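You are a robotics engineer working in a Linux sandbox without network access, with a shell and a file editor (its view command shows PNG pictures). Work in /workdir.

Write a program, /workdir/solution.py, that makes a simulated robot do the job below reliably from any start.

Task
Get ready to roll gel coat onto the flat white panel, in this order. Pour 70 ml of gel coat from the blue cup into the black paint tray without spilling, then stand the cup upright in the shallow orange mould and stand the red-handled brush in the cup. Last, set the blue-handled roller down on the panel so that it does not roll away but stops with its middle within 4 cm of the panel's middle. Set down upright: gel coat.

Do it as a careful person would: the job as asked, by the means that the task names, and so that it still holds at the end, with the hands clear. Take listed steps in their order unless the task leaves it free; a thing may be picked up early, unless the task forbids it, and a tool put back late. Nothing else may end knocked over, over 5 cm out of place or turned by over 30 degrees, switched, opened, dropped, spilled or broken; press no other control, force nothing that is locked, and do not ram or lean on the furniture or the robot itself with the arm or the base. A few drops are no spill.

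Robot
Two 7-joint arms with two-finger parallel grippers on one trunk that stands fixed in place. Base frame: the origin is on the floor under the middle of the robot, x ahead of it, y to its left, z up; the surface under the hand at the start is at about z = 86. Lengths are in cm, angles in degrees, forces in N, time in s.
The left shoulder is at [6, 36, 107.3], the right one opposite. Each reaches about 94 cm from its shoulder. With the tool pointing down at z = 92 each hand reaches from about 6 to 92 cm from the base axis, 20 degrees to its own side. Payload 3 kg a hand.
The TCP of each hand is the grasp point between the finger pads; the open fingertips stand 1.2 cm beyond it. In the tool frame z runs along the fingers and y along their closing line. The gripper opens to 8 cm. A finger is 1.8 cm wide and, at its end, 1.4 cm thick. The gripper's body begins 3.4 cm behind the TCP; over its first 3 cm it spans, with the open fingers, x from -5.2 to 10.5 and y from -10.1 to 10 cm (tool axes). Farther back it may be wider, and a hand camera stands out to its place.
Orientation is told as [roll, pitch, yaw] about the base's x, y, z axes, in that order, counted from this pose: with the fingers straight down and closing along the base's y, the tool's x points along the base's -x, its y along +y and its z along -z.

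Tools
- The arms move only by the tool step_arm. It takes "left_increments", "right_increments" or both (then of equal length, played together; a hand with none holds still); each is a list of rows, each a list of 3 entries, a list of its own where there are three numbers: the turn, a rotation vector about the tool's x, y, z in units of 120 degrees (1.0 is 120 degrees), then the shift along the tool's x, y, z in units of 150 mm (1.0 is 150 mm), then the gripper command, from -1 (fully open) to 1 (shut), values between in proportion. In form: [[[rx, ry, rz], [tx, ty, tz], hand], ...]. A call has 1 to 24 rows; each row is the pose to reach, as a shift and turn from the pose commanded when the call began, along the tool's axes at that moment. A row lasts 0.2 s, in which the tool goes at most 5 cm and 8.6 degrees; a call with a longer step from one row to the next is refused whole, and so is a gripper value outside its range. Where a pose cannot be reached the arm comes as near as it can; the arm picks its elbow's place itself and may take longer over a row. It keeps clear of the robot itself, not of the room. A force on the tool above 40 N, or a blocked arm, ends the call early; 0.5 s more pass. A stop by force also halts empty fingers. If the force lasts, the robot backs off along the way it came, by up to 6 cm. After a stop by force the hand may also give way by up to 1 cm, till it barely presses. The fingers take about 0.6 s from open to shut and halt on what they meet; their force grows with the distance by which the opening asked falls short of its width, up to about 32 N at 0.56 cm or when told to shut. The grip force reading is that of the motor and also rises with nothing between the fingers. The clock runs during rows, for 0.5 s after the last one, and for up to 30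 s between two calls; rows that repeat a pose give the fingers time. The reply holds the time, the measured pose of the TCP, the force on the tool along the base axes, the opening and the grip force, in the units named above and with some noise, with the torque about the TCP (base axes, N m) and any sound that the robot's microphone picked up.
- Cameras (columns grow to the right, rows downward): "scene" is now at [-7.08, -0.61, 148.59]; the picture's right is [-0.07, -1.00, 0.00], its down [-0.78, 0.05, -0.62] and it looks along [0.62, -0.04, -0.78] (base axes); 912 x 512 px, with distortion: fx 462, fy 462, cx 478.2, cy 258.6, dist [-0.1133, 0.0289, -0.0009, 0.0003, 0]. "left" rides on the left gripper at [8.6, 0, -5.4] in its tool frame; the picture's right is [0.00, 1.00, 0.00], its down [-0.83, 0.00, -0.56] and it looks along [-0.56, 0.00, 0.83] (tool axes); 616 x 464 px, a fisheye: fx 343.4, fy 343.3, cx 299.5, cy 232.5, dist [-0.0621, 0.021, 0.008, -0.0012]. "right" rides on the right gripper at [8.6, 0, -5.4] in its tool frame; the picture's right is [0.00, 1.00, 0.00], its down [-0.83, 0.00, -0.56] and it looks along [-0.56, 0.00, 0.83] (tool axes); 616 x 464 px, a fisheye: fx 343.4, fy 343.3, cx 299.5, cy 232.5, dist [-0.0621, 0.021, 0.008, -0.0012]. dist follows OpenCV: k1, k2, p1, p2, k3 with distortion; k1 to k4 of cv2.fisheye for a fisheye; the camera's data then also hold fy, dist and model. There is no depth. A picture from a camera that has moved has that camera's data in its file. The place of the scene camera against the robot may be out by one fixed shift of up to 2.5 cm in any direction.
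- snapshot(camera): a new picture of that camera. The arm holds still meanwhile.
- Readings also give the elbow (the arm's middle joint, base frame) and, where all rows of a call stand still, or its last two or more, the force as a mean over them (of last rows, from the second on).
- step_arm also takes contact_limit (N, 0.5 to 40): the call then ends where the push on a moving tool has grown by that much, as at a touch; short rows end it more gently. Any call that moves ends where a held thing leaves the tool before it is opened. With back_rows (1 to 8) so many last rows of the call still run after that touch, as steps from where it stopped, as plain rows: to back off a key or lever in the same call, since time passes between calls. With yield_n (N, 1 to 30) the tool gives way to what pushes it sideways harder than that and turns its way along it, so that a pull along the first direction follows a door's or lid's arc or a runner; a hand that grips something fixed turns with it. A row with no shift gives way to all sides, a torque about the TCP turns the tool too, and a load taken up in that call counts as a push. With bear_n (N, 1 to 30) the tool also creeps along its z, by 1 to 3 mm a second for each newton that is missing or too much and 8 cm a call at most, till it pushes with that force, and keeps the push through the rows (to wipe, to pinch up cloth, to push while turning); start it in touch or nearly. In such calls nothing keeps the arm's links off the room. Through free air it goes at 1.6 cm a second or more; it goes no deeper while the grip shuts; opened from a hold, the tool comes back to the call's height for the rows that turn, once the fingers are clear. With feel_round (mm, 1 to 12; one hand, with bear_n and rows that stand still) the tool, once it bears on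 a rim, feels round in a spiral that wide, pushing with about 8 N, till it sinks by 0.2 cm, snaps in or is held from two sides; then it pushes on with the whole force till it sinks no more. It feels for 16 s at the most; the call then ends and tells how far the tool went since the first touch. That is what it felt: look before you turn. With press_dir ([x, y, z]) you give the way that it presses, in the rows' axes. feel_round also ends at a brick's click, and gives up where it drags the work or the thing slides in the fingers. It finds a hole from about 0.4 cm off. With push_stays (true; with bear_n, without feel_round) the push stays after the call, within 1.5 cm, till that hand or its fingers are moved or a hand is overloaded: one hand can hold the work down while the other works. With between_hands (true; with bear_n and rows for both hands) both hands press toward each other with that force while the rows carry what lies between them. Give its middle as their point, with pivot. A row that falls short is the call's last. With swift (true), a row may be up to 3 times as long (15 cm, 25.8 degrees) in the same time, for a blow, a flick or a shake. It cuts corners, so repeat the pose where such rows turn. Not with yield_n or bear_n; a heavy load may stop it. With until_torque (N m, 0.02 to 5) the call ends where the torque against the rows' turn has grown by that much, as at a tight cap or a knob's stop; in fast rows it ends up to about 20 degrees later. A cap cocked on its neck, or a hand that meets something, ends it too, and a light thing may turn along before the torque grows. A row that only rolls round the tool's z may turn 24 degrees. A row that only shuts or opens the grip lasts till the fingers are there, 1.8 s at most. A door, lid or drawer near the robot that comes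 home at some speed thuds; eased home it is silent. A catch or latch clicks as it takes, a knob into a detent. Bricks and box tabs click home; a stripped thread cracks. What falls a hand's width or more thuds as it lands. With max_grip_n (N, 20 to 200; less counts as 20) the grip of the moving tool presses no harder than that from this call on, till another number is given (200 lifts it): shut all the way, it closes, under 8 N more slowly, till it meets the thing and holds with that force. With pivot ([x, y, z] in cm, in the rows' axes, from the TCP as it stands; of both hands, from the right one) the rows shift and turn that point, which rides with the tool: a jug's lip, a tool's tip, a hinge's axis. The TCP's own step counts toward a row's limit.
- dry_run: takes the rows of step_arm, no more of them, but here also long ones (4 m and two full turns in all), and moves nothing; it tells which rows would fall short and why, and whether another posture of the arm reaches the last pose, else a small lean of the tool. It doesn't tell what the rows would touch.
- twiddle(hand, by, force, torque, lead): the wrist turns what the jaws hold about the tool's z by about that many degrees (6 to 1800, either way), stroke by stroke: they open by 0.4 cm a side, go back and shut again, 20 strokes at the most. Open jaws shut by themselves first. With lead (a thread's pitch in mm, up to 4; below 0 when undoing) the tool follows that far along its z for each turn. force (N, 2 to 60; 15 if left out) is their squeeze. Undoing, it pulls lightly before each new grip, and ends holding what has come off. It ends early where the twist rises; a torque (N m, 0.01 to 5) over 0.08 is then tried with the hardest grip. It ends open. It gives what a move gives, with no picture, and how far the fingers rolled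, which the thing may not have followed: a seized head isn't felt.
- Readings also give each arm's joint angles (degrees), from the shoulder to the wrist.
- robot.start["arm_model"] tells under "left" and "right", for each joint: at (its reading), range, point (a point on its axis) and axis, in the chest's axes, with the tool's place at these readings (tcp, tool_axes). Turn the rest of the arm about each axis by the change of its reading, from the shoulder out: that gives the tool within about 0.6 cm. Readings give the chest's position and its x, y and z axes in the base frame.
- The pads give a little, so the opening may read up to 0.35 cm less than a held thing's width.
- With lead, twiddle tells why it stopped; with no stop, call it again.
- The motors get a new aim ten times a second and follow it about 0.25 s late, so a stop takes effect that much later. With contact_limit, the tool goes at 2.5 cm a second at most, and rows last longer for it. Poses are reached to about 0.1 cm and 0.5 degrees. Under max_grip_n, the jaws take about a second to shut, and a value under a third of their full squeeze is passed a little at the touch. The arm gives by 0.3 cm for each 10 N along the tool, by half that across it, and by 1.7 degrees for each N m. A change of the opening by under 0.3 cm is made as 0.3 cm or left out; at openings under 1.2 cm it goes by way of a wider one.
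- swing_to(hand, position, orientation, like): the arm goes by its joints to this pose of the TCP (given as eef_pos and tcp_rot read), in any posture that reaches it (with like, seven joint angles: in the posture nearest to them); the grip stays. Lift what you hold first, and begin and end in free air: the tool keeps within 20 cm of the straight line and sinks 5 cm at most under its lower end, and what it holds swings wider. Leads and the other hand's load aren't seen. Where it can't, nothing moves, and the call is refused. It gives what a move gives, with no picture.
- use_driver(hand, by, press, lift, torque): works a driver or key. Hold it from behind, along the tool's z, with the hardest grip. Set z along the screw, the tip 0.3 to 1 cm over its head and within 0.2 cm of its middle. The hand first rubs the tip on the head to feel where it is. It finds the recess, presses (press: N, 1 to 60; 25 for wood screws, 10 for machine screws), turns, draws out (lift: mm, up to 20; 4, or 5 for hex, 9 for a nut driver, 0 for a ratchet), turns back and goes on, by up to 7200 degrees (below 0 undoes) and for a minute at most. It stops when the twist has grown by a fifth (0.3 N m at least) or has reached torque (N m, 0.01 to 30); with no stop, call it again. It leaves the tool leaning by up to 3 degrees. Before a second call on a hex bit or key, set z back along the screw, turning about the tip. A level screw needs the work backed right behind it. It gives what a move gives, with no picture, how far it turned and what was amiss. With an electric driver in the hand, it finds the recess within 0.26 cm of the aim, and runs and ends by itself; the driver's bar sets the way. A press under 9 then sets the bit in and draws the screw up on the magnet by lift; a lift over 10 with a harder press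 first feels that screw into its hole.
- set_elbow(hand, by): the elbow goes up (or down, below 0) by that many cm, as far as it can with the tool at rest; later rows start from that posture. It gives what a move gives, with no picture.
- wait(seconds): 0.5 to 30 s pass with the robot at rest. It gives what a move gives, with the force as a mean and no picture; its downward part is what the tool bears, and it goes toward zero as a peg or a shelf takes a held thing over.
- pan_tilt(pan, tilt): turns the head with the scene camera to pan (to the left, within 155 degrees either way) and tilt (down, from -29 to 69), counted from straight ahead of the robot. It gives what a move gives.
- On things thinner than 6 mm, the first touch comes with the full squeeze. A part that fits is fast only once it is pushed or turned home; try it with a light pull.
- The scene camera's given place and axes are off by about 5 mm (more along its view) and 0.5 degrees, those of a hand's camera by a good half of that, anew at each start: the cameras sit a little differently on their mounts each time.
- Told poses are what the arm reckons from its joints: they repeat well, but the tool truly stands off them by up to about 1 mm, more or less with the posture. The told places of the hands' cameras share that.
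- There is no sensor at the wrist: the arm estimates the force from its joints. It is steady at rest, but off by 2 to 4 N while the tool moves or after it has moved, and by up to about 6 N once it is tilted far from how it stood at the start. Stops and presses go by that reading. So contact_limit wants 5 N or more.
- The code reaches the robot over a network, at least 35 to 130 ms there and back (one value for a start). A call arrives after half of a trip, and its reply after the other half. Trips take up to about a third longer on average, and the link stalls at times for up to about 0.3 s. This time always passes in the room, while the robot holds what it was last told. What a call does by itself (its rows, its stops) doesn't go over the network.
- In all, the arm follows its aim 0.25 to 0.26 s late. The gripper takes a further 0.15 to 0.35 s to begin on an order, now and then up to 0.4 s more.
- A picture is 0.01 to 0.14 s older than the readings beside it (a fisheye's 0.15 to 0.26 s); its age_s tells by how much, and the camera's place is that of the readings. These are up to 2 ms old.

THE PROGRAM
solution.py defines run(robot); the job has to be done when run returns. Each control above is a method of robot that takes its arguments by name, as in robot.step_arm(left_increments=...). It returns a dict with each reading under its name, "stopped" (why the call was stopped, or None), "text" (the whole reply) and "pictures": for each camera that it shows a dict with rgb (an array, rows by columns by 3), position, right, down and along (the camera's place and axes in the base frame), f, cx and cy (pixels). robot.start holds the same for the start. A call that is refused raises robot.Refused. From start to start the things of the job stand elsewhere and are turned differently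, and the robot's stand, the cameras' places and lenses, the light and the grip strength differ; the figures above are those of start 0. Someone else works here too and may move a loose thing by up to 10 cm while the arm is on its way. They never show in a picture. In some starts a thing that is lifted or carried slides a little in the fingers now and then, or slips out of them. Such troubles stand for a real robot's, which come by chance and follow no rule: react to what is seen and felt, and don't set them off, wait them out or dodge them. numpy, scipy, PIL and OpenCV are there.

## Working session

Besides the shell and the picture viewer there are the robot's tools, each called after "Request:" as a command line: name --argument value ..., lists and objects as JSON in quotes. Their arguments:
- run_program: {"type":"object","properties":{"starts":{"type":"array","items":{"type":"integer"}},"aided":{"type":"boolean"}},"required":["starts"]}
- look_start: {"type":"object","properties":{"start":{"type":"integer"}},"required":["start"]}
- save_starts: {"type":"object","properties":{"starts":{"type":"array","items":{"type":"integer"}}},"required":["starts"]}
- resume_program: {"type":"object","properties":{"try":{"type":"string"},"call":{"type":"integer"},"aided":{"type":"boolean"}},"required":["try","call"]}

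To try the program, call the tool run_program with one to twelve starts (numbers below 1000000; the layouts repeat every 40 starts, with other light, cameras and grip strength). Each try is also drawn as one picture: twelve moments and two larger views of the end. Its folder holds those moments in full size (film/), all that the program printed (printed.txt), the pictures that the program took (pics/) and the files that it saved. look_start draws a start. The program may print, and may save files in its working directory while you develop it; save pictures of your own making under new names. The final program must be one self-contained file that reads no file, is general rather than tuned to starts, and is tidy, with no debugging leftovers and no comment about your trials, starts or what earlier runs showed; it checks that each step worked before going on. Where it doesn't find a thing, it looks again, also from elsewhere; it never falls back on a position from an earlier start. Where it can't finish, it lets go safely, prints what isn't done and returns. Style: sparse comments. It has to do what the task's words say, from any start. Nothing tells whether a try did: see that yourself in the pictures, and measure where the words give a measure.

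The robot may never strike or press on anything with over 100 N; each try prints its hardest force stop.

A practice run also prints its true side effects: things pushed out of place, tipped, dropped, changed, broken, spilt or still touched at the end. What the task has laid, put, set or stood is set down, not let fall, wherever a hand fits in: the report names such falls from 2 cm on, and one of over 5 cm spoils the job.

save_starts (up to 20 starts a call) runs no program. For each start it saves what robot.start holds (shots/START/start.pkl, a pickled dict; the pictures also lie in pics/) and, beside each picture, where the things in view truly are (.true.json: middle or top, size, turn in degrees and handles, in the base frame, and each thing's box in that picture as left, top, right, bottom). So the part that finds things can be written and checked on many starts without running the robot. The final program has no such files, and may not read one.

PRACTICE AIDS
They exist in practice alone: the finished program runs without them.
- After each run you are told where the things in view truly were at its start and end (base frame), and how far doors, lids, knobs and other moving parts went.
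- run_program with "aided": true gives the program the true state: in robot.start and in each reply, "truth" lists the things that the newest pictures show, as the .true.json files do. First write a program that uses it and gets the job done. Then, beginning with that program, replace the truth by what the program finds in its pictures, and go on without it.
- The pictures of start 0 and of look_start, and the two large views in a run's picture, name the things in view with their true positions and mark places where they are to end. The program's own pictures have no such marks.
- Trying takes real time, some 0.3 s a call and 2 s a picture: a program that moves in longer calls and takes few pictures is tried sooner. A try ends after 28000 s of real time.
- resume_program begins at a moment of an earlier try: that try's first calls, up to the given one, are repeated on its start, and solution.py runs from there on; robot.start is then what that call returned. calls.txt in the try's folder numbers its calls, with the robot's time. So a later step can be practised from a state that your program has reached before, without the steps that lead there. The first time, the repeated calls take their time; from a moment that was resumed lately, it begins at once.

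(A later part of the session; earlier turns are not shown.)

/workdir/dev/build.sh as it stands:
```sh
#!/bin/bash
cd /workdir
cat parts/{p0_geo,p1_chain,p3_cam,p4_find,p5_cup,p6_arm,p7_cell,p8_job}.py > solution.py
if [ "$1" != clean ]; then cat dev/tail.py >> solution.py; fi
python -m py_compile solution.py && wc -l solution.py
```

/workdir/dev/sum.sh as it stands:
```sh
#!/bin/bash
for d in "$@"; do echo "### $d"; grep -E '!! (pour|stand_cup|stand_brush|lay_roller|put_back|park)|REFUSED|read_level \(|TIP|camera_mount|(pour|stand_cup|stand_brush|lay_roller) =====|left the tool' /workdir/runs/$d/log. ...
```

```bash
cd /workdir; cat parts/p7_cell.py; sed -n 1,200p parts/p8_job.py
```

```text
# Half length, half width and height of the room that a thing takes, and how far that lies ahead of its pose.
BULK = {'cup': (3.7, 3.7, 10, 0), 'cup in mould': (3.7, 3.7, 10, 0), 'tray': (17, 14, 6.5, 0), 'mould': (13.8, 10.8, 2.6, 0),
        'panel': (7.5, 10, 1.2, 0), 'brush': (11, 2.6, 1.7, 0), 'roller': (13, 5.8, 2.5, 7),
        'brush in cup': (6, 6, 23, 0)}
ENOUGH = {'cup': 0.65, 'cup in mould': 0.65, 'tray': 0.55, 'mould': 0.5, 'panel': 0.68, 'brush': 0.72, 'roller': 0.72}
BENCH_MIDDLE, BENCH_HALF = np.array([58, -5, BENCH]), (42, 72)


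def box(name, pose):
    length, width, height, ahead = BULK[name]
    return (*(pose[:2] + ahead * heading(pose[3])[:2]), pose[3], length, width, pose[2] + height)


def footprint(name, pose):
    length, width, _, ahead = BULK[name]
    return placed(grid(ahead + np.linspace(-length, length, 7), (-width, 0, width)), pose, 0.5)


def within(place, pose, length, width):
    return (abs((place[:3] - pose[:3]) @ turn(UP, pose[3]))[:2] <= (length, width)).all()


class Cell:
    """The two arms and what is known of the things on the bench."""

    def __init__(self, robot):
        self.robot, self.state = robot, robot.start
        self.arms = Arm(self, 'left'), Arm(self, 'right')
        self.things = {}
        self.clutter = []
        self.failures, self.random = 0, np.random.default_rng(1)

    def whim(self, count):
        """Added to costs, so that a new attempt goes about it differently."""
        return 0.5 * self.failures * self.random.random(count)

    def nearest_arm(self, place):
        return min(self.arms, key=lambda arm: np.linalg.norm(place - arm.chain.shoulder))

    def arm_for(self, *names):
        return self.nearest_arm(np.mean([self.things[name][:3] for name in names if name in self.things] or [BENCH_MIDDLE], axis=0))

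    def use(self, arm):
        for other in self.arms:
            if other is not arm:
                other.park()
        return arm

    def boxes(self, *skip):
        return [box(name, pose) for name, pose in self.things.items() if name not in skip]

    def obstacles(self):
        """Room that is best kept out of: cartons, and the back of the bench with its tall things."""
        back = [(self.things[name][0] + behind + 20, self.things[name][1], 0, 20, half, top)
                for name, behind, half, top in (('panel', 12, 38, 126), ('mould', 15, 28, 101)) if name in self.things]
        return back + self.clutter

    def note_cartons(self, pictures, place):
        """Whatever near a place is brown at the height of a carton's flap in every picture that shows it is an obstacle."""
        spots = np.pad(grid(*[np.arange(-24, 25, 2)] * 2), ((0, 0), (0, 1))) + [*place[:2], BENCH + 11]
        brown, seen = np.moveaxis([picture.sample('brown', spots[None]) for picture in pictures], 1, 0)[:, :, 0] > 0.5
        spots = spots[(brown & seen).any(0) & ~(seen & ~brown).any(0)]
        spots = spots[np.argsort(np.linalg.norm(spots - place[:3], axis=1))[:50]]
        self.clutter = [(x, y, 0, 1.2, 1.2, BENCH + 16) for x, y, _ in spots]

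    def head_picture(self):
        return Picture(self.robot.snapshot(camera='scene')['pictures']['scene'])

    def survey(self, pictures):
        """Rough places of the things, from the head."""
        for name in ('cup', 'tray', 'mould', 'panel', 'brush', 'roller'):
            fits = [search(picture, name, BENCH_MIDDLE, BENCH_HALF, 6)[0] for picture in pictures]
            support, pose = max(fits, key=lambda fit: fit[0])
            if support > 0.8 * ENOUGH[name]:
                self.things[name] = pose
                if name == 'tray':
                    hull = np.r_[placed(TRAY_RIM, pose, 6.5), placed(0.9 * TRAY_RIM, pose, 0)]
                    pictures = [picture.without(hull, 2) for picture in pictures]

    def guesses(self, name):
        """Where a thing was last seen, then where the head sees its like, then all along the bench."""
        if name in self.things:
            yield from [self.things.pop(name)[:3]] * 2
        for pan, tilt in ((0, 48), (30, 55), (-35, 55)):
            self.use(None)
            self.state = self.robot.pan_tilt(pan=pan, tilt=tilt)
            picture = self.head_picture()
            self.state = self.robot.pan_tilt(pan=self.robot.start['head pan, tilt'][0], tilt=self.robot.start['head pan, tilt'][1])
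            for support, pose in search(picture, name, BENCH_MIDDLE, BENCH_HALF, 6)[:2]:
                if support > 0.8 * ENOUGH[name]:
                    yield pose[:3]
        yield from grid((42, 65), (35, 5, -25, -50), (BENCH,))

    def foot(self, name, place):
        """The height of what a thing at that place rests on."""
        if name == 'roller' and 'panel' in self.things and within(place, self.things['panel'], 10, 12.5):
            return BENCH + 1.2
        return BENCH + 0.6 * (name == 'cup in mould')

    def spot(self, picture, name, place):
        """The thing's pose in a hand's picture, or None."""
        for support, pose in search(picture, name, np.r_[place[:2], self.foot(name, place)], 18, 5):
            if support < ENOUGH[name]:
                break
            if name in ('tray', 'roller'):
                mark, contrast = (ribs, 1.5) if name == 'tray' else (wire, 4)
                ahead, behind = mark(picture, pose), mark(picture, pose + [0, 0, 0, 180])
                if not (ahead > contrast * behind or behind > contrast * ahead):
                    continue
                pose[3] += 180 * (behind > ahead)
            pose[2] = self.foot(name, pose)
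            return fit_outline(picture, name, pose)[1]
        return None

    def locate(self, name, arm):
        """Measures a thing with the hand's camera, and looks elsewhere if it isn't there."""
        for count, place in enumerate(self.guesses(name)):
            arm = self.use(arm if count < 2 else self.nearest_arm(place))
            try:
                pictures = arm.calibrate(place) if arm.mount is None else []
                distance = (38 if name in ('tray', 'mould') else 31) + 7 * (count > 0)
                pictures.append(arm.view(np.r_[place[:2], BENCH + BULK[name][2]], distance, 27, 180 - 70 * arm.chain.sense * (1 - count % 2)))
            except Trouble:
                continue
            pose = self.spot(pictures[-1], name, place)
            if pose is not None:
                self.things[name] = pose
                return pictures
        raise Lost(f'the {name} was not found')

    def follow(self, name, picture, least=0.5):
        """Finds a known thing again in a closer picture; True if it is about where it was."""
        old = self.things[name]
        support, pose = fit_outline(picture, name, old)
        other = search(picture, name, old[:3], 12, 3, old[3])[0]
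        if other[0] > max(support + 0.08, 0.45):
            support, pose = other
        if support < least:
            raise Trouble(f'the {name} is no longer where it was')
        self.things[name] = pose
        return np.linalg.norm(pose[:2] - old[:2]) < 1.6 and abs(pose[3] - old[3]) < 6


AMOUNT = 70.0
# How far along the tray the middle of its well lies; the ribs are on the other side.
WELL = -9.7
# The gel is thick and stops running some degrees of tilt past the brim; till that lead is measured, a low one is taken.
LOW_LEAD = 1.6
# Grips on a lying handle: how far along it, the hand's turn from it, its lean and its roll.
BRUSH_GRIPS = grid((-3.8,), (0,), (12, 20, 25, 30, 38), (0,))
ROLLER_GRIPS = grid((3.6, 1), (0, 180), (-15, 0, 15, 30), (0, -10, 10))
JAWS = 4.6


class Grip:
    """A point and the axes of a held thing, in the frame of the hand."""

    def __init__(self, hand, point, axes):
        self.point, self.axes = (point - hand[0]) @ hand[1], hand[1].T @ axes

    def at(self, point, axes):
        """The hand's pose that puts the thing so."""
        R = axes @ self.axes.T
        return point - R @ self.point, R


class Load(Grip):
    """The thing that an arm holds, and the way back to where it was taken."""

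    def __init__(self, arm, name, point, axes, back):
        super().__init__((arm.p, arm.R), point, axes)
        self.arm, self.name, self.back = arm, name, back

    def set(self, point, axes):
        super().__init__((self.arm.p, self.arm.R), point, axes)

    def now(self):
        return self.arm.p + self.arm.R @ self.point, self.arm.R @ self.axes


def tipped(az, tilt):
    return Rot.from_euler('ZY', [az, tilt], degrees=True).as_matrix()


def cup_path(cup, az):
    """From behind the cup to a grip just under its rim, and up."""
    p, R = cup[:3] + 8.6 * UP - 0.17 * heading(az), tool(az, 35)
    return [(p + shift, R) for shift in (4 * UP - 5 * heading(az), -5 * heading(az), 0 * UP, 10 * UP)]


def pouring(grip, spot, az, tilt):
    """The hand's pose that has the cup's lip over the spot, as low as the tray allows."""
    lip = np.r_[spot[:2], BENCH + max(8.3 + 10 * np.cos(np.radians(tilt)), 11.5)]
    return grip.at(lip - RIM * tipped(az, tilt)[:, 0], tipped(az, tilt))


def handle_path(thing, along, side, lean, roll):
    """From above a lying handle to a grip on it, and up."""
    R = tool(thing[3] + side, lean, roll)
    p = thing[:3] + along * heading(thing[3]) + (0.15 - (finger_points(JAWS) @ R.T)[:, 2].min()) * UP
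    return [(p + height * UP, R) for height in (14, 3, 0, 7)]


def standing_brush(tip, az):
    return tip + 11.1 * UP, tipped(az, 90)


class Job(Cell):
    def __init__(self, robot):
        super().__init__(robot)
        self.filled, self.lead = None, LOW_LEAD
        self.done = set()

    def pick(self, name, arm, make_path, options, costs):
        """Takes a thing by the best option, looking again on the way in; False if the thing had been moved meanwhile."""
        cup = name == 'cup'
        if self.use(arm).mount is None:
            arm.calibrate(self.things[name])
        arm.set_jaws(8 if cup else JAWS)
        option = options[arm.go([make_path(self.things[name], *option) for option in options], costs)]
        for stage in (1, 2):
            if not self.follow(name, arm.look()):
                arm.rise(20)
                return False
            path = make_path(self.things[name], *option)
            if stage == 1:
                arm.move(*path[1], step=2)
        arm.move(path[2][0] + (path[1][0] - path[2][0]) * 0.9, path[2][1], step=1)
        if arm.move(*path[2], step=0.5, contact_limit=8) and np.linalg.norm(arm.p - path[2][0]) > 0.5:
            raise Trouble(f'the fingers met something at the {name}')
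        if cup and not self.follow(name, arm.look(), 0.3):
            raise Trouble('the cup is not between the fingers')
        arm.set_jaws(0, max_grip_n=30 if cup else 200)
        if not (6.3 < arm.width < 7.7 if cup else 1.7 < arm.width < 3.2):
            raise Trouble(f'the grip on the {name} is wrong')
        pose = self.things[name]
        point, axes = (pose[:3] + 10 * UP, tipped(option[0], 0)) if cup else (pose[:3] + UP, tipped(pose[3], 0))
        arm.load = Load(arm, name, point, axes, [path[3], (arm.p, arm.R), path[1]])
        arm.move(*path[3], step=1)
        if arm.width < 1.5:
            raise Trouble(f'the {name} slipped out')
        return True

    def release(self, arm, away, opening=8.0):
        arm.load = None
        arm.set_jaws(opening)
        arm.move(away, step=1)

    def cup_grips(self, arm):
        """Bearings from which the hand may take the cup, and their costs."""
        cup = self.things['cup']
        azs, turns = arm.around(cup[:3], 10)
        return azs[:, None], arm.rate([cup_path(cup, az) for az in azs], 'cup') + 0.01 * abs(turns - 180 + 90 * arm.chain.sense)

    def take_cup(self, arm):
        for _ in range(4):
            if self.pick('cup', arm, cup_path, *self.cup_grips(arm)):
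                return self.gauge(arm, 0)
        raise Trouble('the cup keeps moving')

    def gauge(self, arm, play=3.0):
        """Measures the cup in the hand; its axis is taken over only if it is off by more than the play."""
        rim, axes = arm.load.now()
        gauge = Gauge(arm.snapshot(1.5), rim, axes[:, 2])
        gauge.slid = False
        if gauge.sure:
            swing = Rot.align_vectors([gauge.axis], [axes[:, 2]])[0]
            gauge.slid = np.degrees(swing.magnitude()) > play
            arm.load.set(gauge.rim, swing.as_matrix() @ axes if gauge.slid else axes)
        if gauge.slid:
            self.lead = LOW_LEAD
        return gauge

    def pourings(self, arm, grip):
        """Spots in the tray's well with a bearing to pour in, their paths and their costs."""
        tray = self.things['tray']
        azs, turns = arm.around(tray[:3], 15)
        options = grid((WELL,), (-6, -3, 0, 3, 6), range(len(azs)))
        spots, index = placed(options[:, :2], tray, 0), options[:, 2].astype(int)
        aims = list(zip(spots, azs[index]))
        paths = [[pouring(grip, *aim, tilt) for tilt in (0, 30, 60, 86)] for aim in aims]
        overhang = gap(spots - 9 * heading(azs[index]), [(*tray[[0, 1, 3]], 14, 11, 99)]).clip(0)
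        twist = abs(turns[index] - 180 + 90 * arm.chain.sense)
        return aims, paths, arm.rate(paths, 'cup') + 0.005 * twist + 0.15 * abs(options[:, 1]) + 0.3 * overhang

    def over_tray(self, arm):
        """Brings the cup over the tray's well; gives the spot to pour on and the bearing to pour in."""
        for _ in range(4):
            aims, paths, costs = self.pourings(arm, arm.load)
            k = arm.go(paths, costs, BENCH + 18.8, 2.0, 5.0)
            if self.follow('tray', arm.look(), 0.4):
                return aims[k]
        raise Trouble('the tray keeps moving')

    def dry_spot(self, arm, az, tilt):
        """A place for the cup's lip at which the camera has the tray's dry ribs behind the cup, or None."""
        tray = self.things['tray']
        spots = placed(grid((6, 9, 12), range(-16, 17, 4)), tray, 0) + 11 * heading(az)
        paths = [[pouring(arm.load, spot, az, t) for t in (0, tilt)] for spot in spots]
        costs = arm.rate(paths, 'cup') + 0.1 * np.linalg.norm(spots - tray[:3], axis=1)
        return next((spots[k] for k in np.argsort(costs)[:8] if costs[k] < 7 and arm.reaches(paths[k])), None)

    def read_level(self, arm, spot, az):
        """What is in the cup, from pictures in which the light falls differently, and whether the cup has slid."""
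        gauges = []
        for turn_by in (0, 45, 22, -45, -22, -70, 0):
            dry = self.dry_spot(arm, az + turn_by, 0)
            if dry is None and turn_by:
                continue
            arm.move(*pouring(arm.load, spot if dry is None else dry, az + turn_by, 0), step=1.5, spin=4)
            gauges.append(self.gauge(arm))
            best = sorted((gauge for gauge in gauges if gauge.sure), key=lambda gauge: -gauge.support)[:3]
            if len(best) > 1 and best[1].support > 120 and abs(best[0].amount - best[1].amount) < 1.5:
                del best[2:]
                break
        if not best:
            raise Trouble('the level in the cup cannot be read')
        return np.median([gauge.amount for gauge in best]), any(gauge.slid for gauge in gauges)

    def tip(self, arm, spot, az, amount, keep):
        """Tilts the cup till it should hold no more than it is to keep, and back; gives the greatest tilt."""
        brim = brim_tilt(amount)
        check = min(45, brim - 12)
        dry = self.dry_spot(arm, az, check)
        dry = spot if dry is None else dry
        arm.move(*pouring(arm.load, dry, az, 0), step=1.5, spin=4)
        arm.play([pouring(arm.load, dry, az, tilt) for tilt in np.linspace(0, check, 13)[1:]])
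        self.gauge(arm, 3.5)
        arm.move(*pouring(arm.load, spot, az, check), step=1.2, spin=3)
        top = brim_tilt(keep) + self.lead
        rise = np.r_[np.linspace(check, brim - 2, 10), np.linspace(brim - 2, top, 11)[1:]]
        arm.play([pouring(arm.load, spot, az, tilt) for tilt in rise])
        self.state = self.robot.wait(seconds=8)
        arm.play([pouring(arm.load, spot, az, tilt) for tilt in np.linspace(top, 0, 20)[1:]])
        return top

    def pour(self):
        arm = self.arm_for('cup', 'mould')
        for name in ('mould', 'tray', 'cup'):
            self.locate(name, arm)
        grip = Grip(cup_path(np.zeros(4), 0)[2], 10 * UP, np.eye(3))
```

```bash
cd /workdir; sed -n 200,440p parts/p8_job.py
```

```text
        grip = Grip(cup_path(np.zeros(4), 0)[2], 10 * UP, np.eye(3))
        costs = [self.cup_grips(other)[1].min() + self.pourings(other, grip)[2].min() + 5 * (other is not arm) for other in self.arms]
        arm = self.arms[(costs + 3 * self.whim(2)).argmin()]
        self.take_cup(arm)
        spot, az = self.over_tray(arm)
        amount, _ = self.read_level(arm, spot, az)
        self.filled = self.filled or amount
        keep = self.filled - AMOUNT
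        for _ in range(8):
            if amount < keep + 2:
                return
            top = self.tip(arm, spot, az, amount, keep)
            before, (amount, slid) = amount, self.read_level(arm, spot, az)
            if not slid:
                self.lead = min(top - brim_tilt(amount), self.lead + 3) + (0.25 if amount < before - 1 else 0.5)
        raise Trouble(f'only {self.filled - amount:.0f} ml came out')

    def stand_cup(self):
        arm = next((arm for arm in self.arms if arm.load), self.arm_for('cup', 'mould'))
        if arm.load is None:
            if 'cup in mould' in self.things:
                self.things['cup'] = self.things.pop('cup in mould')
            for name in ('mould', 'cup'):
                self.locate(name, arm)
            self.take_cup(arm)

        def path_in(az):
            p, R = arm.load.at(self.things['mould'][:3] + 10.6 * UP, tipped(az, 0))
            back = -heading(az)
            return [(p + shift, R) for shift in (14 * UP + 9 * back, 4 * UP, 0 * UP, 5 * back, 5 * back + 7 * UP)]

        for _ in range(4):
            azs, turns = arm.around(self.things['mould'][:3], 10)
            paths = [path_in(az) for az in azs]
            costs = arm.rate(paths, 'cup') + 0.01 * abs(turns - 180 + 90 * arm.chain.sense)
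            az = azs[arm.go(paths, costs, BENCH + 18.8, 2.0, 5.0)]
            self.gauge(arm)
            if self.follow('mould', arm.look(), 0.4):
                arm.move(*path_in(az)[1], step=1.5)
                if self.follow('mould', arm.look(), 0.3):
                    break
        else:
            raise Trouble('the mould keeps moving')
        path = path_in(az)
        arm.lower(*path[2])
        if arm.p[2] > path[2][0][2] + 1.5:
            raise Trouble('the cup met something over the mould')
        self.things['cup'] = np.r_[arm.load.now()[0][:2], BENCH, 0]
        self.release(arm, arm.p - 5 * heading(az))
        arm.move(*path[4], step=2)
        self.things['cup in mould'] = self.things.pop('cup') + [0, 0, 0.6, 0]
        self.follow('cup in mould', arm.look(), 0.65)
        self.check_cup()

    def check_cup(self):
        if not within(self.things['cup in mould'], self.things['mould'], 7.4, 4.4):
            self.done.discard(self.stand_cup)
            raise Trouble('the cup is not on the floor of the mould')

    def grip_costs(self, name, poses, grips):
        """By arm, pose of the thing and grip: the cost of taking it or laying it down so."""
        paths = [handle_path(pose, *grip) for pose in poses for grip in grips]
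        return np.array([arm.rate(paths, name, 'panel', opening=JAWS).reshape(len(poses), -1) for arm in self.arms])

    def pick_handle(self, name, grips, costs):
        """Picks with the arm whose costs are lowest; gives that arm, or None if the thing had been moved."""
        k = (costs.min(1) + [arm.mount is None for arm in self.arms] + self.whim(2)).argmin()
        return self.arms[k] if self.pick(name, self.arms[k], handle_path, grips, costs[k]) else None

    def take_handle(self, name, grips, onward):
        """Takes the brush or the roller, given what each arm and grip will cost afterwards."""
        shifted = False
        for _ in range(6):
            costs = self.grip_costs(name, [self.things[name]], grips)[:, 0] + onward
            if costs.min() > 11 - self.failures and not shifted:
                shifted = self.shift(name, grips, onward, costs.min())
            elif arm := self.pick_handle(name, grips, costs):
                return arm
        raise Trouble(f'the {name} keeps moving')

    def shift(self, name, grips, onward, limit):
        """Lays a thing that lies awkwardly in a handier place nearby, if there is one; False if it had been moved meanwhile."""
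        pose, boxes = self.things[name], self.boxes(name) + self.obstacles()
        places = pose + grid((0, 5, 10, 15), np.sign(pose[1]) * np.array([6, -2, -10, -18]), (0,), range(-135, 181, 45))
        spans = np.array([footprint(name, place) for place in places])
        places = np.r_[[pose], places[(gap(spans, boxes).min(1) > 2) & (spans[..., 0].min(1) > pose[0] - 3)]]
        any_grips = grid(grips[:1, 0], (0, 180), (-20, 0, 20, 38), (0,))
        first = self.grip_costs(name, places, any_grips)
        later = (self.grip_costs(name, places, grips) + onward[:, None]).min((0, 2))
        later[later > limit - 3] = np.inf
        costs = first[:, 0] + (first + later[:, None]).min(1)
        if costs.min() > 2 * limit + 3 or costs.min() == np.inf:
            return True
        arm = self.pick_handle(name, any_grips, costs)
        if arm:
            k, rest = self.carry(arm, places, later)
            self.lay(arm, rest, places[k])
        return bool(arm)

    def carry(self, arm, places, costs):
        """Brings the held brush or roller over the best of the places; gives which, and the hand's pose there."""
        rests = [arm.load.at(place[:3] + UP, tipped(place[3], 0)) for place in places]
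        paths = [[(p + 11 * UP, R), (p, R)] for p, R in rests]
        k = arm.go(paths, arm.rate(paths, arm.load.name, 'panel', opening=JAWS) + costs, BENCH + 19, 3.0, 5.0)
        return k, rests[k]

    def lay(self, arm, rest, place):
        """Sets the held brush or roller down and sees where it comes to rest; gives that picture."""
        name = arm.load.name
        self.things[name] = place
        arm.lower(*rest, 0.5)
        self.release(arm, arm.p + 9 * UP, JAWS)
        self.state = self.robot.wait(seconds=3)
        return self.locate(name, arm)[-1]

    def insertions(self, arm, grip, cup):
        """Bearings from which the hand may stand the brush in the cup, with their paths and costs."""
        azs, turns = arm.around(cup[:3], 15)
        paths = [[grip.at(*standing_brush(cup[:3] + height * UP, az)) for height in (13, 0.3)] for az in azs]
        for path, az in zip(paths, azs):
            path.append((path[1][0] + 7 * heading(az) + 2 * UP, path[1][1]))
        return azs, paths, arm.rate(paths, 'brush', 'cup in mould') + 0.008 * abs(turns - 180)

    def cup_from_head(self):
        """Where the head sees the cup in the mould, or None."""
        support, pose = search(self.head_picture(), 'cup in mould', self.things['cup in mould'][:3], 16, 3)[0]
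        return pose if support > 0.6 else None

    def stand_brush(self):
        self.locate('cup in mould', self.arm_for('cup in mould'))
        self.check_cup()
        self.locate('brush', self.arm_for('brush'))
        self.use(None)
        cup, seen = self.things['cup in mould'], self.cup_from_head()
        grips = [Grip(handle_path(np.zeros(4), *grip)[2], UP, np.eye(3)) for grip in BRUSH_GRIPS]
        onward = [[self.insertions(arm, grip, cup)[2].min() for grip in grips] for arm in self.arms]
        arm = self.take_handle('brush', BRUSH_GRIPS, onward + 0.1 * abs(BRUSH_GRIPS[:, 2] - 25))
        azs, paths, costs = self.insertions(arm, arm.load, cup)
        az = azs[arm.go(paths, costs, paths[0][0][0][2], 3.0, 6.0)]
        for height in (13, 10.8):
            arm.load.set(*(held_brush(arm.snapshot(), *arm.load.now()) or arm.load.now()))
            now = self.cup_from_head()
            if seen is not None and now is not None and np.linalg.norm((now - seen)[:2]) > 2.5:
                raise Trouble('the cup has been moved')
            arm.move(*arm.load.at(*standing_brush(cup[:3] + (height - 2.2) * UP, az)), step=0.5, spin=2, contact_limit=6)
        p, R = arm.load.at(*standing_brush(cup[:3] + 0.25 * UP, az))
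        arm.lower(p, R, 1.2)
        if arm.p[2] > p[2] + 2.5:
            raise Trouble('the brush does not go into the cup')
        self.release(arm, arm.p + 7 * heading(az) + 2 * UP)
        del self.things['brush']
        picture = arm.look()
        arm.move(arm.p + 16 * UP)
        arm.park()
        if not any(brush_in_cup(view, cup) for view in (picture, self.head_picture())):
            raise Trouble('the brush does not stand in the cup')
        self.things['brush in cup'] = cup

    def lays(self):
        """Poses of the roller slantwise on the panel with its drum well on it."""
        panel = self.things['panel']
        yaws = panel[3] + 90 + np.array([35, -35, 145, -145, 20, -20, 160, -160])
        return np.c_[panel[:3] - 9 * heading(yaws) + 1.2 * UP, yaws], np.repeat([0.0, 1.5], 4)

    def lay_roller(self):
        arm = self.arm_for('roller')
        pictures = self.locate('roller', arm)
        if len(pictures) < 2:
            pictures.append(arm.view(self.things['roller'][:3], 40, 0))
        self.note_cartons(pictures, self.things['roller'])
        self.locate('panel', self.arm_for('roller', 'panel'))
        places, costs = self.lays()
        onward = (self.grip_costs('roller', places, ROLLER_GRIPS) + costs[:, None]).min(1)
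        arm = self.take_handle('roller', ROLLER_GRIPS, onward + abs(ROLLER_GRIPS - [3.6, 0, 15, 0]) @ [0.5, 0.003, 0.03, 0.15])
        for _ in range(4):
            places, costs = self.lays()
            k, rest = self.carry(arm, places, costs)
            if self.follow('panel', arm.look(), 0.2):
                break
        else:
            raise Trouble('the panel keeps moving')
        self.follow('panel', self.lay(arm, rest, places[k]), 0.3)
        roller, panel = self.things['roller'], self.things['panel']
        if np.linalg.norm((roller[:3] + 7 * heading(roller[3]) - panel[:3])[:2]) > 3.2:
            raise Trouble('the roller lies too far from the middle of the panel')

    def put_back(self, arm):
        """Sets down what a hand still holds where it was taken, or else where it is, and takes the hand away."""
        self.state, load = self.robot.wait(seconds=1), arm.load
        if load and arm.width > 1.5:
            above, rest, away = load.back
            try:
                if load.name == 'cup':
                    rim, axes = load.now()
                    arm.move(*load.at(np.r_[rim[:2], max(rim[2], BENCH + 20)], tipped(bearing(np.cross(axes[:, 1], UP)), 0)), 1.5, 4)
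                else:
                    arm.rise(29)
                arm.go([[above]], [0], BENCH + 20, 2.0, 5.0)
            except Trouble:
                rest, away = (np.r_[arm.p[:2], rest[0][2]], arm.R), (arm.p, arm.R)
            arm.lower(*rest)
            self.release(arm, away[0], 8 if load.name == 'cup' else JAWS)
        arm.load = None
        if arm.opening == 0 and arm.width > 0.3:
            arm.set_jaws(min(8, arm.width + 2.5))
        arm.rise(20)
        arm.set_jaws(8)

    def work(self):
        steps = {self.pour: 'pour the gel coat', self.stand_cup: 'stand the cup in the mould',
                 self.stand_brush: 'stand the brush in the cup', self.lay_roller: 'lay the roller on the panel'}
        troubles = (Trouble, self.robot.Refused)
        reason, upset = None, False
        while len(self.done) < len(steps) and self.failures < 9:
            try:
                if upset:
                    for arm in self.arms:
                        self.put_back(arm)
                        arm.park()
                if not self.things:
                    self.use(None)
                    self.survey([Picture(self.robot.start['pictures']['scene']), self.head_picture()])
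                step = next(step for step in steps if step not in self.done)
                step()
                self.done.add(step)
                upset = False
            except troubles as why:
                self.failures += 5 if isinstance(why, Lost) else 1
                reason, upset = why, True
        for arm in self.arms:
            with suppress(*troubles):
                self.put_back(arm)
            with suppress(*troubles):
                arm.park()
        left = [words for step, words in steps.items() if step not in self.done]
        print(f'Not done: {"; ".join(left)} ({reason}).' if left else 'All done.')


def run(robot):
    Job(robot).work()
```

```bash
cd /workdir; dev/build.sh; cat dev/tail.py; cat dev/brief.sh
```

```text
1449 solution.py


# ---------------- dev only ----------------
import pickle as _pk, traceback as _tb, inspect as _insp, time as _time
np.set_printoptions(suppress=True, linewidth=220, precision=2)
_LOGF = None
_NAMES = {'gel coat cup': 'cup', 'paint tray': 'tray', 'hatch mould': 'mould', 'laminating brush': 'brush', 'resin roller': 'roller', 'fibreglass panel': 'panel'}
_TRUTH = {}
_CLOCK = [0, 0]


def LOG(*a):
    global _LOGF
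    if _LOGF is None:
        _LOGF = open('log.txt', 'w')
    print(f'[{_CLOCK[0]:6.1f} #{_CLOCK[1]}]', *a, file=_LOGF, flush=True)


def _where():
    names = [f.function for f in _insp.stack(0)[2:]]
    return [n for n in names if n not in ('_wrapped', 'call', '<module>', 'run', '_run0', 'work', '<listcomp>', '<genexpr>', '<lambda>', '_run_code', '_run_module_as_main')]


def _tpose(name):
    t = _TRUTH.get('cup' if name == 'cup in mould' else name)
    return t and {k: t.get(k) for k in ('centre', 'yaw', 'tilt')}


class _Proxy:
    def __init__(s, robot):
        s._r, s.start, s.Refused, s._n, s._state = robot, robot.start, robot.Refused, 0, robot.start
        s._truth(robot.start)

    def _truth(s, r):
        for t in r.get('truth', []) or []:
            if t['name'] in _NAMES:
                _TRUTH[_NAMES[t['name']]] = t

    def __getattr__(s, name):
        def call(**kw):
            w = _where()
            try:
                r = getattr(s._r, name)(**kw)
            except s.Refused as e:
                LOG('REFUSED', name, w[:4], e)
                raise
            _CLOCK[1] += 1
            s._truth(r)
            if name == 'snapshot':
                s._n += 1
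                tag = '-'.join([x for x in w if x not in ('look', 'head_picture', 'snapshot')][:2][::-1])
                d = dict(r)
                d['state'] = {k: v for k, v in s._state.items() if k not in ('pictures', 'truth')}
                _pk.dump(d, open(f'{s._n:02d}_{tag}.pkl', 'wb'))
                LOG('snap', s._n, kw['camera'], tag)
            elif name == 'dry_run':
                bad = [k for k in r if 'fall short' in k]
                if bad:
                    LOG('dry_run short', w[:4], r['text'][:400].replace('\n', ' | '))
            else:
                s._state = r
                _CLOCK[0] = float(r['clock'])
                side = 'left' if 'left_increments' in kw or kw.get('hand') == 'left' else 'right' if 'right_increments' in kw or kw.get('hand') == 'right' else None
                if side:
                    n = len(kw.get(side + '_increments', []))
                    LOG('  ', name, side[0], n, '<'.join(w[:4]), np.array(r[side + '_eef_pos']), np.array(r[side + '_joint angles']).round().astype(int), 'F', np.array(r[side + '_contact_force']), 'w', r[side + '_gripper_width'], r['stopped'] or '', *[f'{k}={v}' for k, v in r.items() if 'sound' in k or 'heard' in k])
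            return r
        return call


def _trace(owner, name, show):
    fn = getattr(owner, name) if not isinstance(owner, dict) else owner[name]

    def _wrapped(*a, **k):
        t0 = _time.process_time()
        try:
            out = fn(*a, **k)
        except Exception as e:
            LOG('!!', name, type(e).__name__, e)
            raise
        try:
            LOG(name, *show(out, *a, **k), f'({_time.process_time() - t0:.1f}s)')
        except Exception as e:
            LOG(name, 'log failed', repr(e))
        return out
    _wrapped.__name__ = name
    if isinstance(owner, dict):
        owner[name] = _wrapped
    else:
        setattr(owner, name, _wrapped)


_G = globals()
_trace(_G, 'camera_mount', lambda o, *a: [o])
_trace(_G, 'search', lambda o, p, name, *a: [name, [(round(float(s), 2), *np.round(q[[0, 1, 3]], 1).tolist()) for s, q in o[:3]]])
_trace(_G, 'held_brush', lambda o, p, m, ax: [None] if o is None else [o[0] - m, 'pitch', between(o[1], ax), 'mid', o[0], 'dir', o[1][:, 0], _tpose('brush')])
_trace(_G, 'brush_in_cup', lambda o, *a: [o])
_trace(Cell, 'spot', lambda o, s, p, name, *a: [name, o, _tpose(name)])
_trace(Cell, 'follow', lambda o, s, name, *a, **k: [name, o, s.things[name], _tpose(name)])
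_trace(Cell, 'survey', lambda o, s, *a: [s.things])
_trace(Cell, 'note_cartons', lambda o, s, *a: [len(s.clutter), [c[:2] for c in s.clutter[:2]]])
_trace(Job, 'gauge', lambda o, s, arm, *a: ['ml %.1f' % o.amount, 'sure', o.sure, o.support, 'axis', o.axis, 'tilt %.1f' % np.degrees(np.arccos(o.axis[2])), 'guess %.1f' % np.degrees(np.arccos(min(1, o.guess[2]))), 'slid', o.slid, 'rim', o.rim, _tpose('cup')])
_trace(Job, 'read_level', lambda o, *a: [o])
_trace(Arm, 'go', lambda o, s, paths, costs, *a, **k: [s.side, 'k', o, 'cost %.2f' % costs[o], 'best %.2f' % np.min(costs), 'n', int(np.isfinite(costs).sum()), '/', len(costs), 'tool', tool_angles(s.R)])
for _n in ('pour', 'stand_cup', 'stand_brush', 'lay_roller', 'put_back', 'pick'):
    _trace(Job, _n, lambda o, *a: ['=====', o])
if hasattr(Job, 'tip'):
    _trace(Job, 'tip', lambda o, s, arm, spot, az, *a: ['TIP', a, o])
_run0 = run


def run(robot):
    try:
        _run0(_Proxy(robot))
    except Exception:
        LOG(_tb.format_exc())
        raise
#!/bin/bash
cd /workdir; dev/sum.sh $(cd runs; ls -d $1*) | grep -vE "camera_mount|=====|REFUSED swing|step_arm" | tr -s ' ' | sed -E 's/read_level/RL/; s/tip TIP \([^)]*\)/T/; s/, False//; s/stopped in row.*/slip/' | awk '/^###/{printf "\n%s ",$2; next} {sub(/^\[[^]]*\]/,""); printf "%s;",$0}'; echo
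```

Request:
run_program --starts '[9,17,19,49]' --aided true

```text
start 9: the program ran to its end; ended at 402 s after 240 calls; force stops 0; side effects: none; picture: runs/020_start9/film.png
truly, at the start (base frame, cm): gel coat cup middle [45.8, 9.4, 91.0], turned -5.0 degrees; paint tray middle [31.7, -14.9, 89.2], turned 7.0 degrees; mould top [56.5, 30.0, 86.6], turned -90.0 degrees; laminating brush middle [38.4, 32.5, 86.8], turned 104.0 degrees; resin roller middle [46.3, -47.7, 87.2], turned 21.0 degrees; fibreglass panel middle [61.1, -18.3, 86.6], turned 172.0 degrees; mixing cup middle [74.5, 39.0, 91.0], turned -90.0 degrees; hatch mould middle [56.5, 30.0, 87.3], turned -90.0 degrees; mixing cup middle [76.5, 29.0, 91.0], turned -90.0 degrees; resin jug middle [73.3, 53.0, 93.2], turned 100.0 degrees; roller drum middle [57.9, -43.7, 87.2], turned to 0.9 degrees (shut 0.0, open 360.0); catalyst pump middle [97.4, 30.0, 113.1], slid to -0.0 (shut 0.0, open 1.3); resin scale tare button middle [82.4, 46.5, 87.9], slid to -0.0 (shut 0.0, open 0.2); fume fan vanes middle [88.4, -7.1, 112.5], turned to 0.0 degrees (shut 0.0, open 180.0); pump collar middle [101.3, 30.0, 105.5], turned -90.0 degrees; black cable middle [75.5, -44.9, 86.4]
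truly, at the end (base frame, cm): gel coat cup middle [56.8, 29.8, 91.6], turned 4.0 degrees; paint tray middle [31.7, -14.9, 89.2], turned 7.0 degrees; mould top [56.5, 30.0, 86.6], turned -90.0 degrees; laminating brush middle [56.8, 29.6, 98.0], turned -82.0 degrees; resin roller middle [60.8, -16.5, 88.4], turned -63.0 degrees; fibreglass panel middle [61.1, -18.3, 86.6], turned 172.0 degrees; left carton flap middle [59.1, -70.0, 99.0], turned to 200.2 degrees (shut 0.0, open 190.0); front carton flap middle [37.0, -95.3, 97.9], turned to 214.2 degrees (shut 0.0, open 190.0); wiring bag middle [58.3, -87.2, 96.7]; rubber mallet middle [33.0, -84.7, 88.6], turned -94.0 degrees
truly, parts that move: roller drum turns from 0 (shut) to 360 (open) degrees: 0.9 at the start, -1.6 to 13.7 on the way, 12.7 at the end; catalyst pump slides from 0 (shut) to 13 (open) mm: -0 at the start, -0 to -0 on the way, -0 at the end; resin scale tare button slides from 0 (shut) to 2 (open) mm: -0 at the start, -0 to -0 on the way, -0 at the end; fume fan vanes turns from 0 (shut) to 180 (open) degrees: 0 at the start, 0 to 0 on the way, 0 at the end; left carton flap turns from 0 (shut) to 190 (open) degrees: 200.2 at the start, 200.2 to 200.2 on the way, 200.2 at the end; front carton flap turns from 0 (shut) to 190 (open) degrees: 214.2 at the start, 214.2 to 214.2 on the way, 214.2 at the end; fume fan speed dial turns from 0 (shut) to 120 (open) degrees: 0 at the start, 0 to 0 on the way, 0 at the end; vent cock turns from 0 (shut) to 90 (open) degrees: 0 at the start, 0 to 0 on the way, 0 at the end
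All done.

start 17: the program ran to its end; ended at 636 s after 386 calls; force stops 0; side effects: none; picture: runs/020_start17/film.png
truly, at the start (base frame, cm): gel coat cup middle [69.6, 1.3, 91.0], turned -146.0 degrees; paint tray middle [43.8, -17.0, 89.2], turned 2.0 degrees; mould top [57.5, 32.7, 86.6], turned -74.0 degrees; laminating brush middle [33.7, 12.9, 86.8], turned 99.0 degrees; resin roller middle [43.9, -56.3, 87.2], turned -47.0 degrees; fibreglass panel middle [75.9, -21.4, 86.6], turned -14.0 degrees; hatch mould middle [57.5, 32.7, 87.3], turned -74.0 degrees; mixing cup middle [86.5, 24.0, 91.0], turned -90.0 degrees
truly, at the end (base frame, cm): gel coat cup middle [57.5, 32.1, 91.6], turned -117.0 degrees; paint tray middle [43.8, -17.0, 89.2], turned 2.0 degrees; mould top [57.5, 32.7, 86.6], turned -74.0 degrees; laminating brush middle [57.5, 31.9, 98.0], turned -95.0 degrees; resin roller middle [75.5, -19.4, 88.4], turned -69.0 degrees; fibreglass panel middle [75.9, -21.4, 86.6], turned -14.0 degrees
truly, parts that move: roller drum turns from 0 (shut) to 360 (open) degrees: 0.9 at the start, -0.8 to 25.8 on the way, 25.8 at the end; vent cock turns from 0 (shut) to 90 (open) degrees: 0 at the start, 0 to 0 on the way, 0 at the end; resin scale tare button slides from 0 (shut) to 2 (open) mm: -0 at the start, -0 to -0 on the way, -0 at the end; fume fan vanes turns from 0 (shut) to 180 (open) degrees: 0 at the start, 0 to 0 on the way, 0 at the end; fume fan speed dial turns from 0 (shut) to 120 (open) degrees: 0 at the start, 0 to 0 on the way, 0 at the end; dial turns from 0 (shut) to 355 (open) degrees: 0 at the start, 0 to 0 on the way, 0 at the end; pump switch turns from 0 (shut) to 90 (open) degrees: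 0 at the start, 0 to 0 on the way, 0 at the end; vacuum pot lid turns from 0 (shut) to 98 (open) degrees: -0 at the start, -0 to -0 on the way, -0 at the end
All done.

start 19: the program ran to its end; ended at 396 s after 232 calls; force stops 0; side effects: none; picture: runs/020_start19/film.png
truly, at the start (base frame, cm): gel coat cup middle [43.1, 8.4, 91.0], turned -42.0 degrees; paint tray middle [38.9, -17.6, 89.2], turned 173.0 degrees; mould top [62.0, 17.6, 86.6], turned 85.0 degrees; laminating brush middle [32.9, 27.0, 86.8], turned -82.0 degrees; resin roller middle [39.0, -51.8, 87.2], turned 81.0 degrees; fibreglass panel middle [69.2, -23.2, 86.6], turned -179.0 degrees; hatch mould middle [62.0, 17.6, 87.3], turned 85.0 degrees; mixing cup middle [81.5, 24.0, 91.0], turned -90.0 degrees; mixing cup middle [79.5, 34.0, 91.0], turned -90.0 degrees; fume fan vanes middle [93.4, -12.1, 112.5], turned to 0.0 degrees (shut 0.0, open 180.0); roller drum middle [41.3, -39.7, 87.2], turned to 0.9 degrees (shut 0.0, open 360.0); resin jug middle [78.3, 48.0, 93.2], turned 100.0 degrees
truly, at the end (base frame, cm): gel coat cup middle [61.9, 17.6, 91.6], turned -30.0 degrees; paint tray middle [38.9, -17.6, 89.2], turned 173.0 degrees; mould top [62.0, 17.6, 86.6], turned 85.0 degrees; laminating brush middle [61.9, 17.4, 98.0], turned 88.0 degrees; resin roller middle [67.6, -24.4, 88.4], turned 54.0 degrees; fibreglass panel middle [69.2, -23.2, 86.6], turned -179.0 degrees; left carton flap middle [64.1, -75.0, 99.0], turned to 200.2 degrees (shut 0.0, open 190.0); front carton flap middle [42.0, -100.3, 97.9], turned to 214.2 degrees (shut 0.0, open 190.0)
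truly, parts that move: fume fan vanes turns from 0 (shut) to 180 (open) degrees: 0 at the start, 0 to 0 on the way, 0 at the end; roller drum turns from 0 (shut) to 360 (open) degrees: 0.9 at the start, 0.9 to 278.8 on the way, 278.8 at the end; left carton flap turns from 0 (shut) to 190 (open) degrees: 200.2 at the start, 200.2 to 200.2 on the way, 200.2 at the end; front carton flap turns from 0 (shut) to 190 (open) degrees: 214.2 at the start, 214.2 to 214.2 on the way, 214.2 at the end; catalyst pump slides from 0 (shut) to 13 (open) mm: -0 at the start, -0 to -0 on the way, -0 at the end; resin scale tare button slides from 0 (shut) to 2 (open) mm: -0 at the start, -0 to -0 on the way, -0 at the end; fume fan speed dial turns from 0 (shut) to 120 (open) degrees: 0 at the start, 0 to 0 on the way, 0 at the end; dial turns from 0 (shut) to 355 (open) degrees: 0 at the start, 0 to 0 on the way, 0 at the end
All done.

start 49: the program ran to its end; ended at 473 s after 274 calls; force stops 0; side effects: none; picture: runs/020_start49/film.png
truly, at the start (base frame, cm): gel coat cup middle [45.8, 9.4, 91.0], turned -5.0 degrees; paint tray middle [31.7, -14.9, 89.2], turned 7.0 degrees; mould top [56.5, 30.0, 86.6], turned -90.0 degrees; laminating brush middle [38.4, 32.5, 86.8], turned 104.0 degrees; resin roller middle [46.3, -47.7, 87.2], turned 21.0 degrees; fibreglass panel middle [61.1, -18.3, 86.6], turned 172.0 degrees; roller drum middle [57.9, -43.7, 87.2], turned to 0.9 degrees (shut 0.0, open 360.0); hatch mould middle [56.5, 30.0, 87.3], turned -90.0 degrees
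truly, at the end (base frame, cm): gel coat cup middle [56.7, 29.4, 91.6], turned 4.0 degrees; paint tray middle [31.7, -14.9, 89.2], turned 7.0 degrees; mould top [56.5, 30.0, 86.6], turned -90.0 degrees; laminating brush middle [55.9, 31.2, 97.8], turned -67.0 degrees; resin roller middle [59.4, -19.2, 88.4], turned 46.0 degrees; fibreglass panel middle [61.1, -18.3, 86.6], turned 172.0 degrees; left carton flap middle [59.1, -70.0, 99.0], turned to 200.2 degrees (shut 0.0, open 190.0); front carton flap middle [37.0, -95.3, 97.9], turned to 214.2 degrees (shut 0.0, open 190.0); wiring bag middle [58.3, -87.2, 96.7]; rubber mallet middle [33.0, -84.7, 88.6], turned -94.0 degrees
truly, parts that move: roller drum turns from 0 (shut) to 360 (open) degrees: 0.9 at the start, -0.2 to 7.4 on the way, 2.6 at the end; fume fan vanes turns from 0 (shut) to 180 (open) degrees: 0 at the start, 0 to 0 on the way, 0 at the end; left carton flap turns from 0 (shut) to 190 (open) degrees: 200.2 at the start, 200.2 to 200.2 on the way, 200.2 at the end; front carton flap turns from 0 (shut) to 190 (open) degrees: 214.2 at the start, 214.2 to 214.2 on the way, 214.2 at the end; catalyst pump slides from 0 (shut) to 13 (open) mm: -0 at the start, -0 to -0 on the way, -0 at the end; resin scale tare button slides from 0 (shut) to 2 (open) mm: -0 at the start, -0 to -0 on the way, -0 at the end; fume fan speed dial turns from 0 (shut) to 120 (open) degrees: 0 at the start, 0 to 0 on the way, 0 at the end; vent cock turns from 0 (shut) to 90 (open) degrees: 0 at the start, 0 to 0 on the way, 0 at the end
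All done.
```

```bash
cd /workdir; dev/brief.sh 020; dev/sum.sh 020_start17 | head -80
```

```text
020_start17  !! pick Trouble slip; !! pour Trouble slip; RL (134.3) ; T 69.33 ; RL (73.4) ; T 71.31 ; RL (64.3) ; !! pick Trouble slip; !! stand_brush Trouble slip; !! stand_brush Trouble the brush does not go into the cup; !! pick Trouble slip; !! stand_brush Trouble slip;
020_start19  RL (134.1) ; T 69.36 ; RL (72.7) ; T 71.25 ; RL (63.6) ;
020_start49  RL (135.1) ; T 69.18 ; RL (75.4) ; T 71.40 ; RL (62.3) ; !! stand_brush Trouble the brush is no longer where it was;
020_start9  RL (134.6) ; T 69.27 ; RL (74.6) ; T 71.43 ; RL (61.6) ;
### 020_start17
[  31.1 #20] camera_mount [-0.03  0.06 -0.44 -0.35 -0.02  0.07] 
[  61.3 #47]    step_arm l 11 play<move<pick<take_cup [69.59  1.03 99.52] [ 44  36 -11  82 -32  64 -78] F [1.  2.1 1.3] w 0.0 stopped in row 6 (left hand): the held thing
[  61.3 #47] !! pick Trouble stopped in row 6 (left hand): the held thing left the tool; the commanded pose is now the measured one
[  61.3 #47] !! pour Trouble stopped in row 6 (left hand): the held thing left the tool; the commanded pose is now the measured one
[ 146.3 #104] read_level (134.3, False) 
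[ 176.6 #113] tip TIP (134.3, 64.3) 69.33 
[ 188.1 #121] read_level (73.4, False) 
[ 219.0 #130] tip TIP (73.4, 64.3) 71.31 
[ 230.6 #138] read_level (64.3, False) 
[ 230.6 #138] pour ===== None 
[ 257.9 #155] stand_cup ===== None 
[ 296.2 #180]    step_arm l 7 play<move<pick<pick_handle [34.37  9.01 94.15] [ -8  -6  57 141  -9  63 -28] F [0.2 1.2 1.3] w 0.0 stopped in row 7 (left hand): the held th
[ 296.2 #180] !! pick Trouble stopped in row 7 (left hand): the held thing left the tool; the commanded pose is now the measured one
[ 296.2 #180] !! stand_brush Trouble stopped in row 7 (left hand): the held thing left the tool; the commanded pose is now the measured one
[ 368.1 #227] !! stand_brush Trouble the brush does not go into the cup
[ 445.8 #271]    step_arm l 7 play<move<pick<pick_handle [34.57  8.18 94.46] [ -8  -5  58 140 -11  64 -27] F [2.2 0.3 0.2] w 0.0 stopped in row 7 (left hand): the held th
[ 445.8 #271] !! pick Trouble stopped in row 7 (left hand): the held thing left the tool; the commanded pose is now the measured one
[ 445.8 #271] !! stand_brush Trouble stopped in row 7 (left hand): the held thing left the tool; the commanded pose is now the measured one
[ 538.4 #328] stand_brush ===== None 
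[ 554.3 #341] camera_mount [0.07 0.18 0.23 0.06 0.18 0.31] 
[ 618.7 #378] lay_roller ===== None 
```

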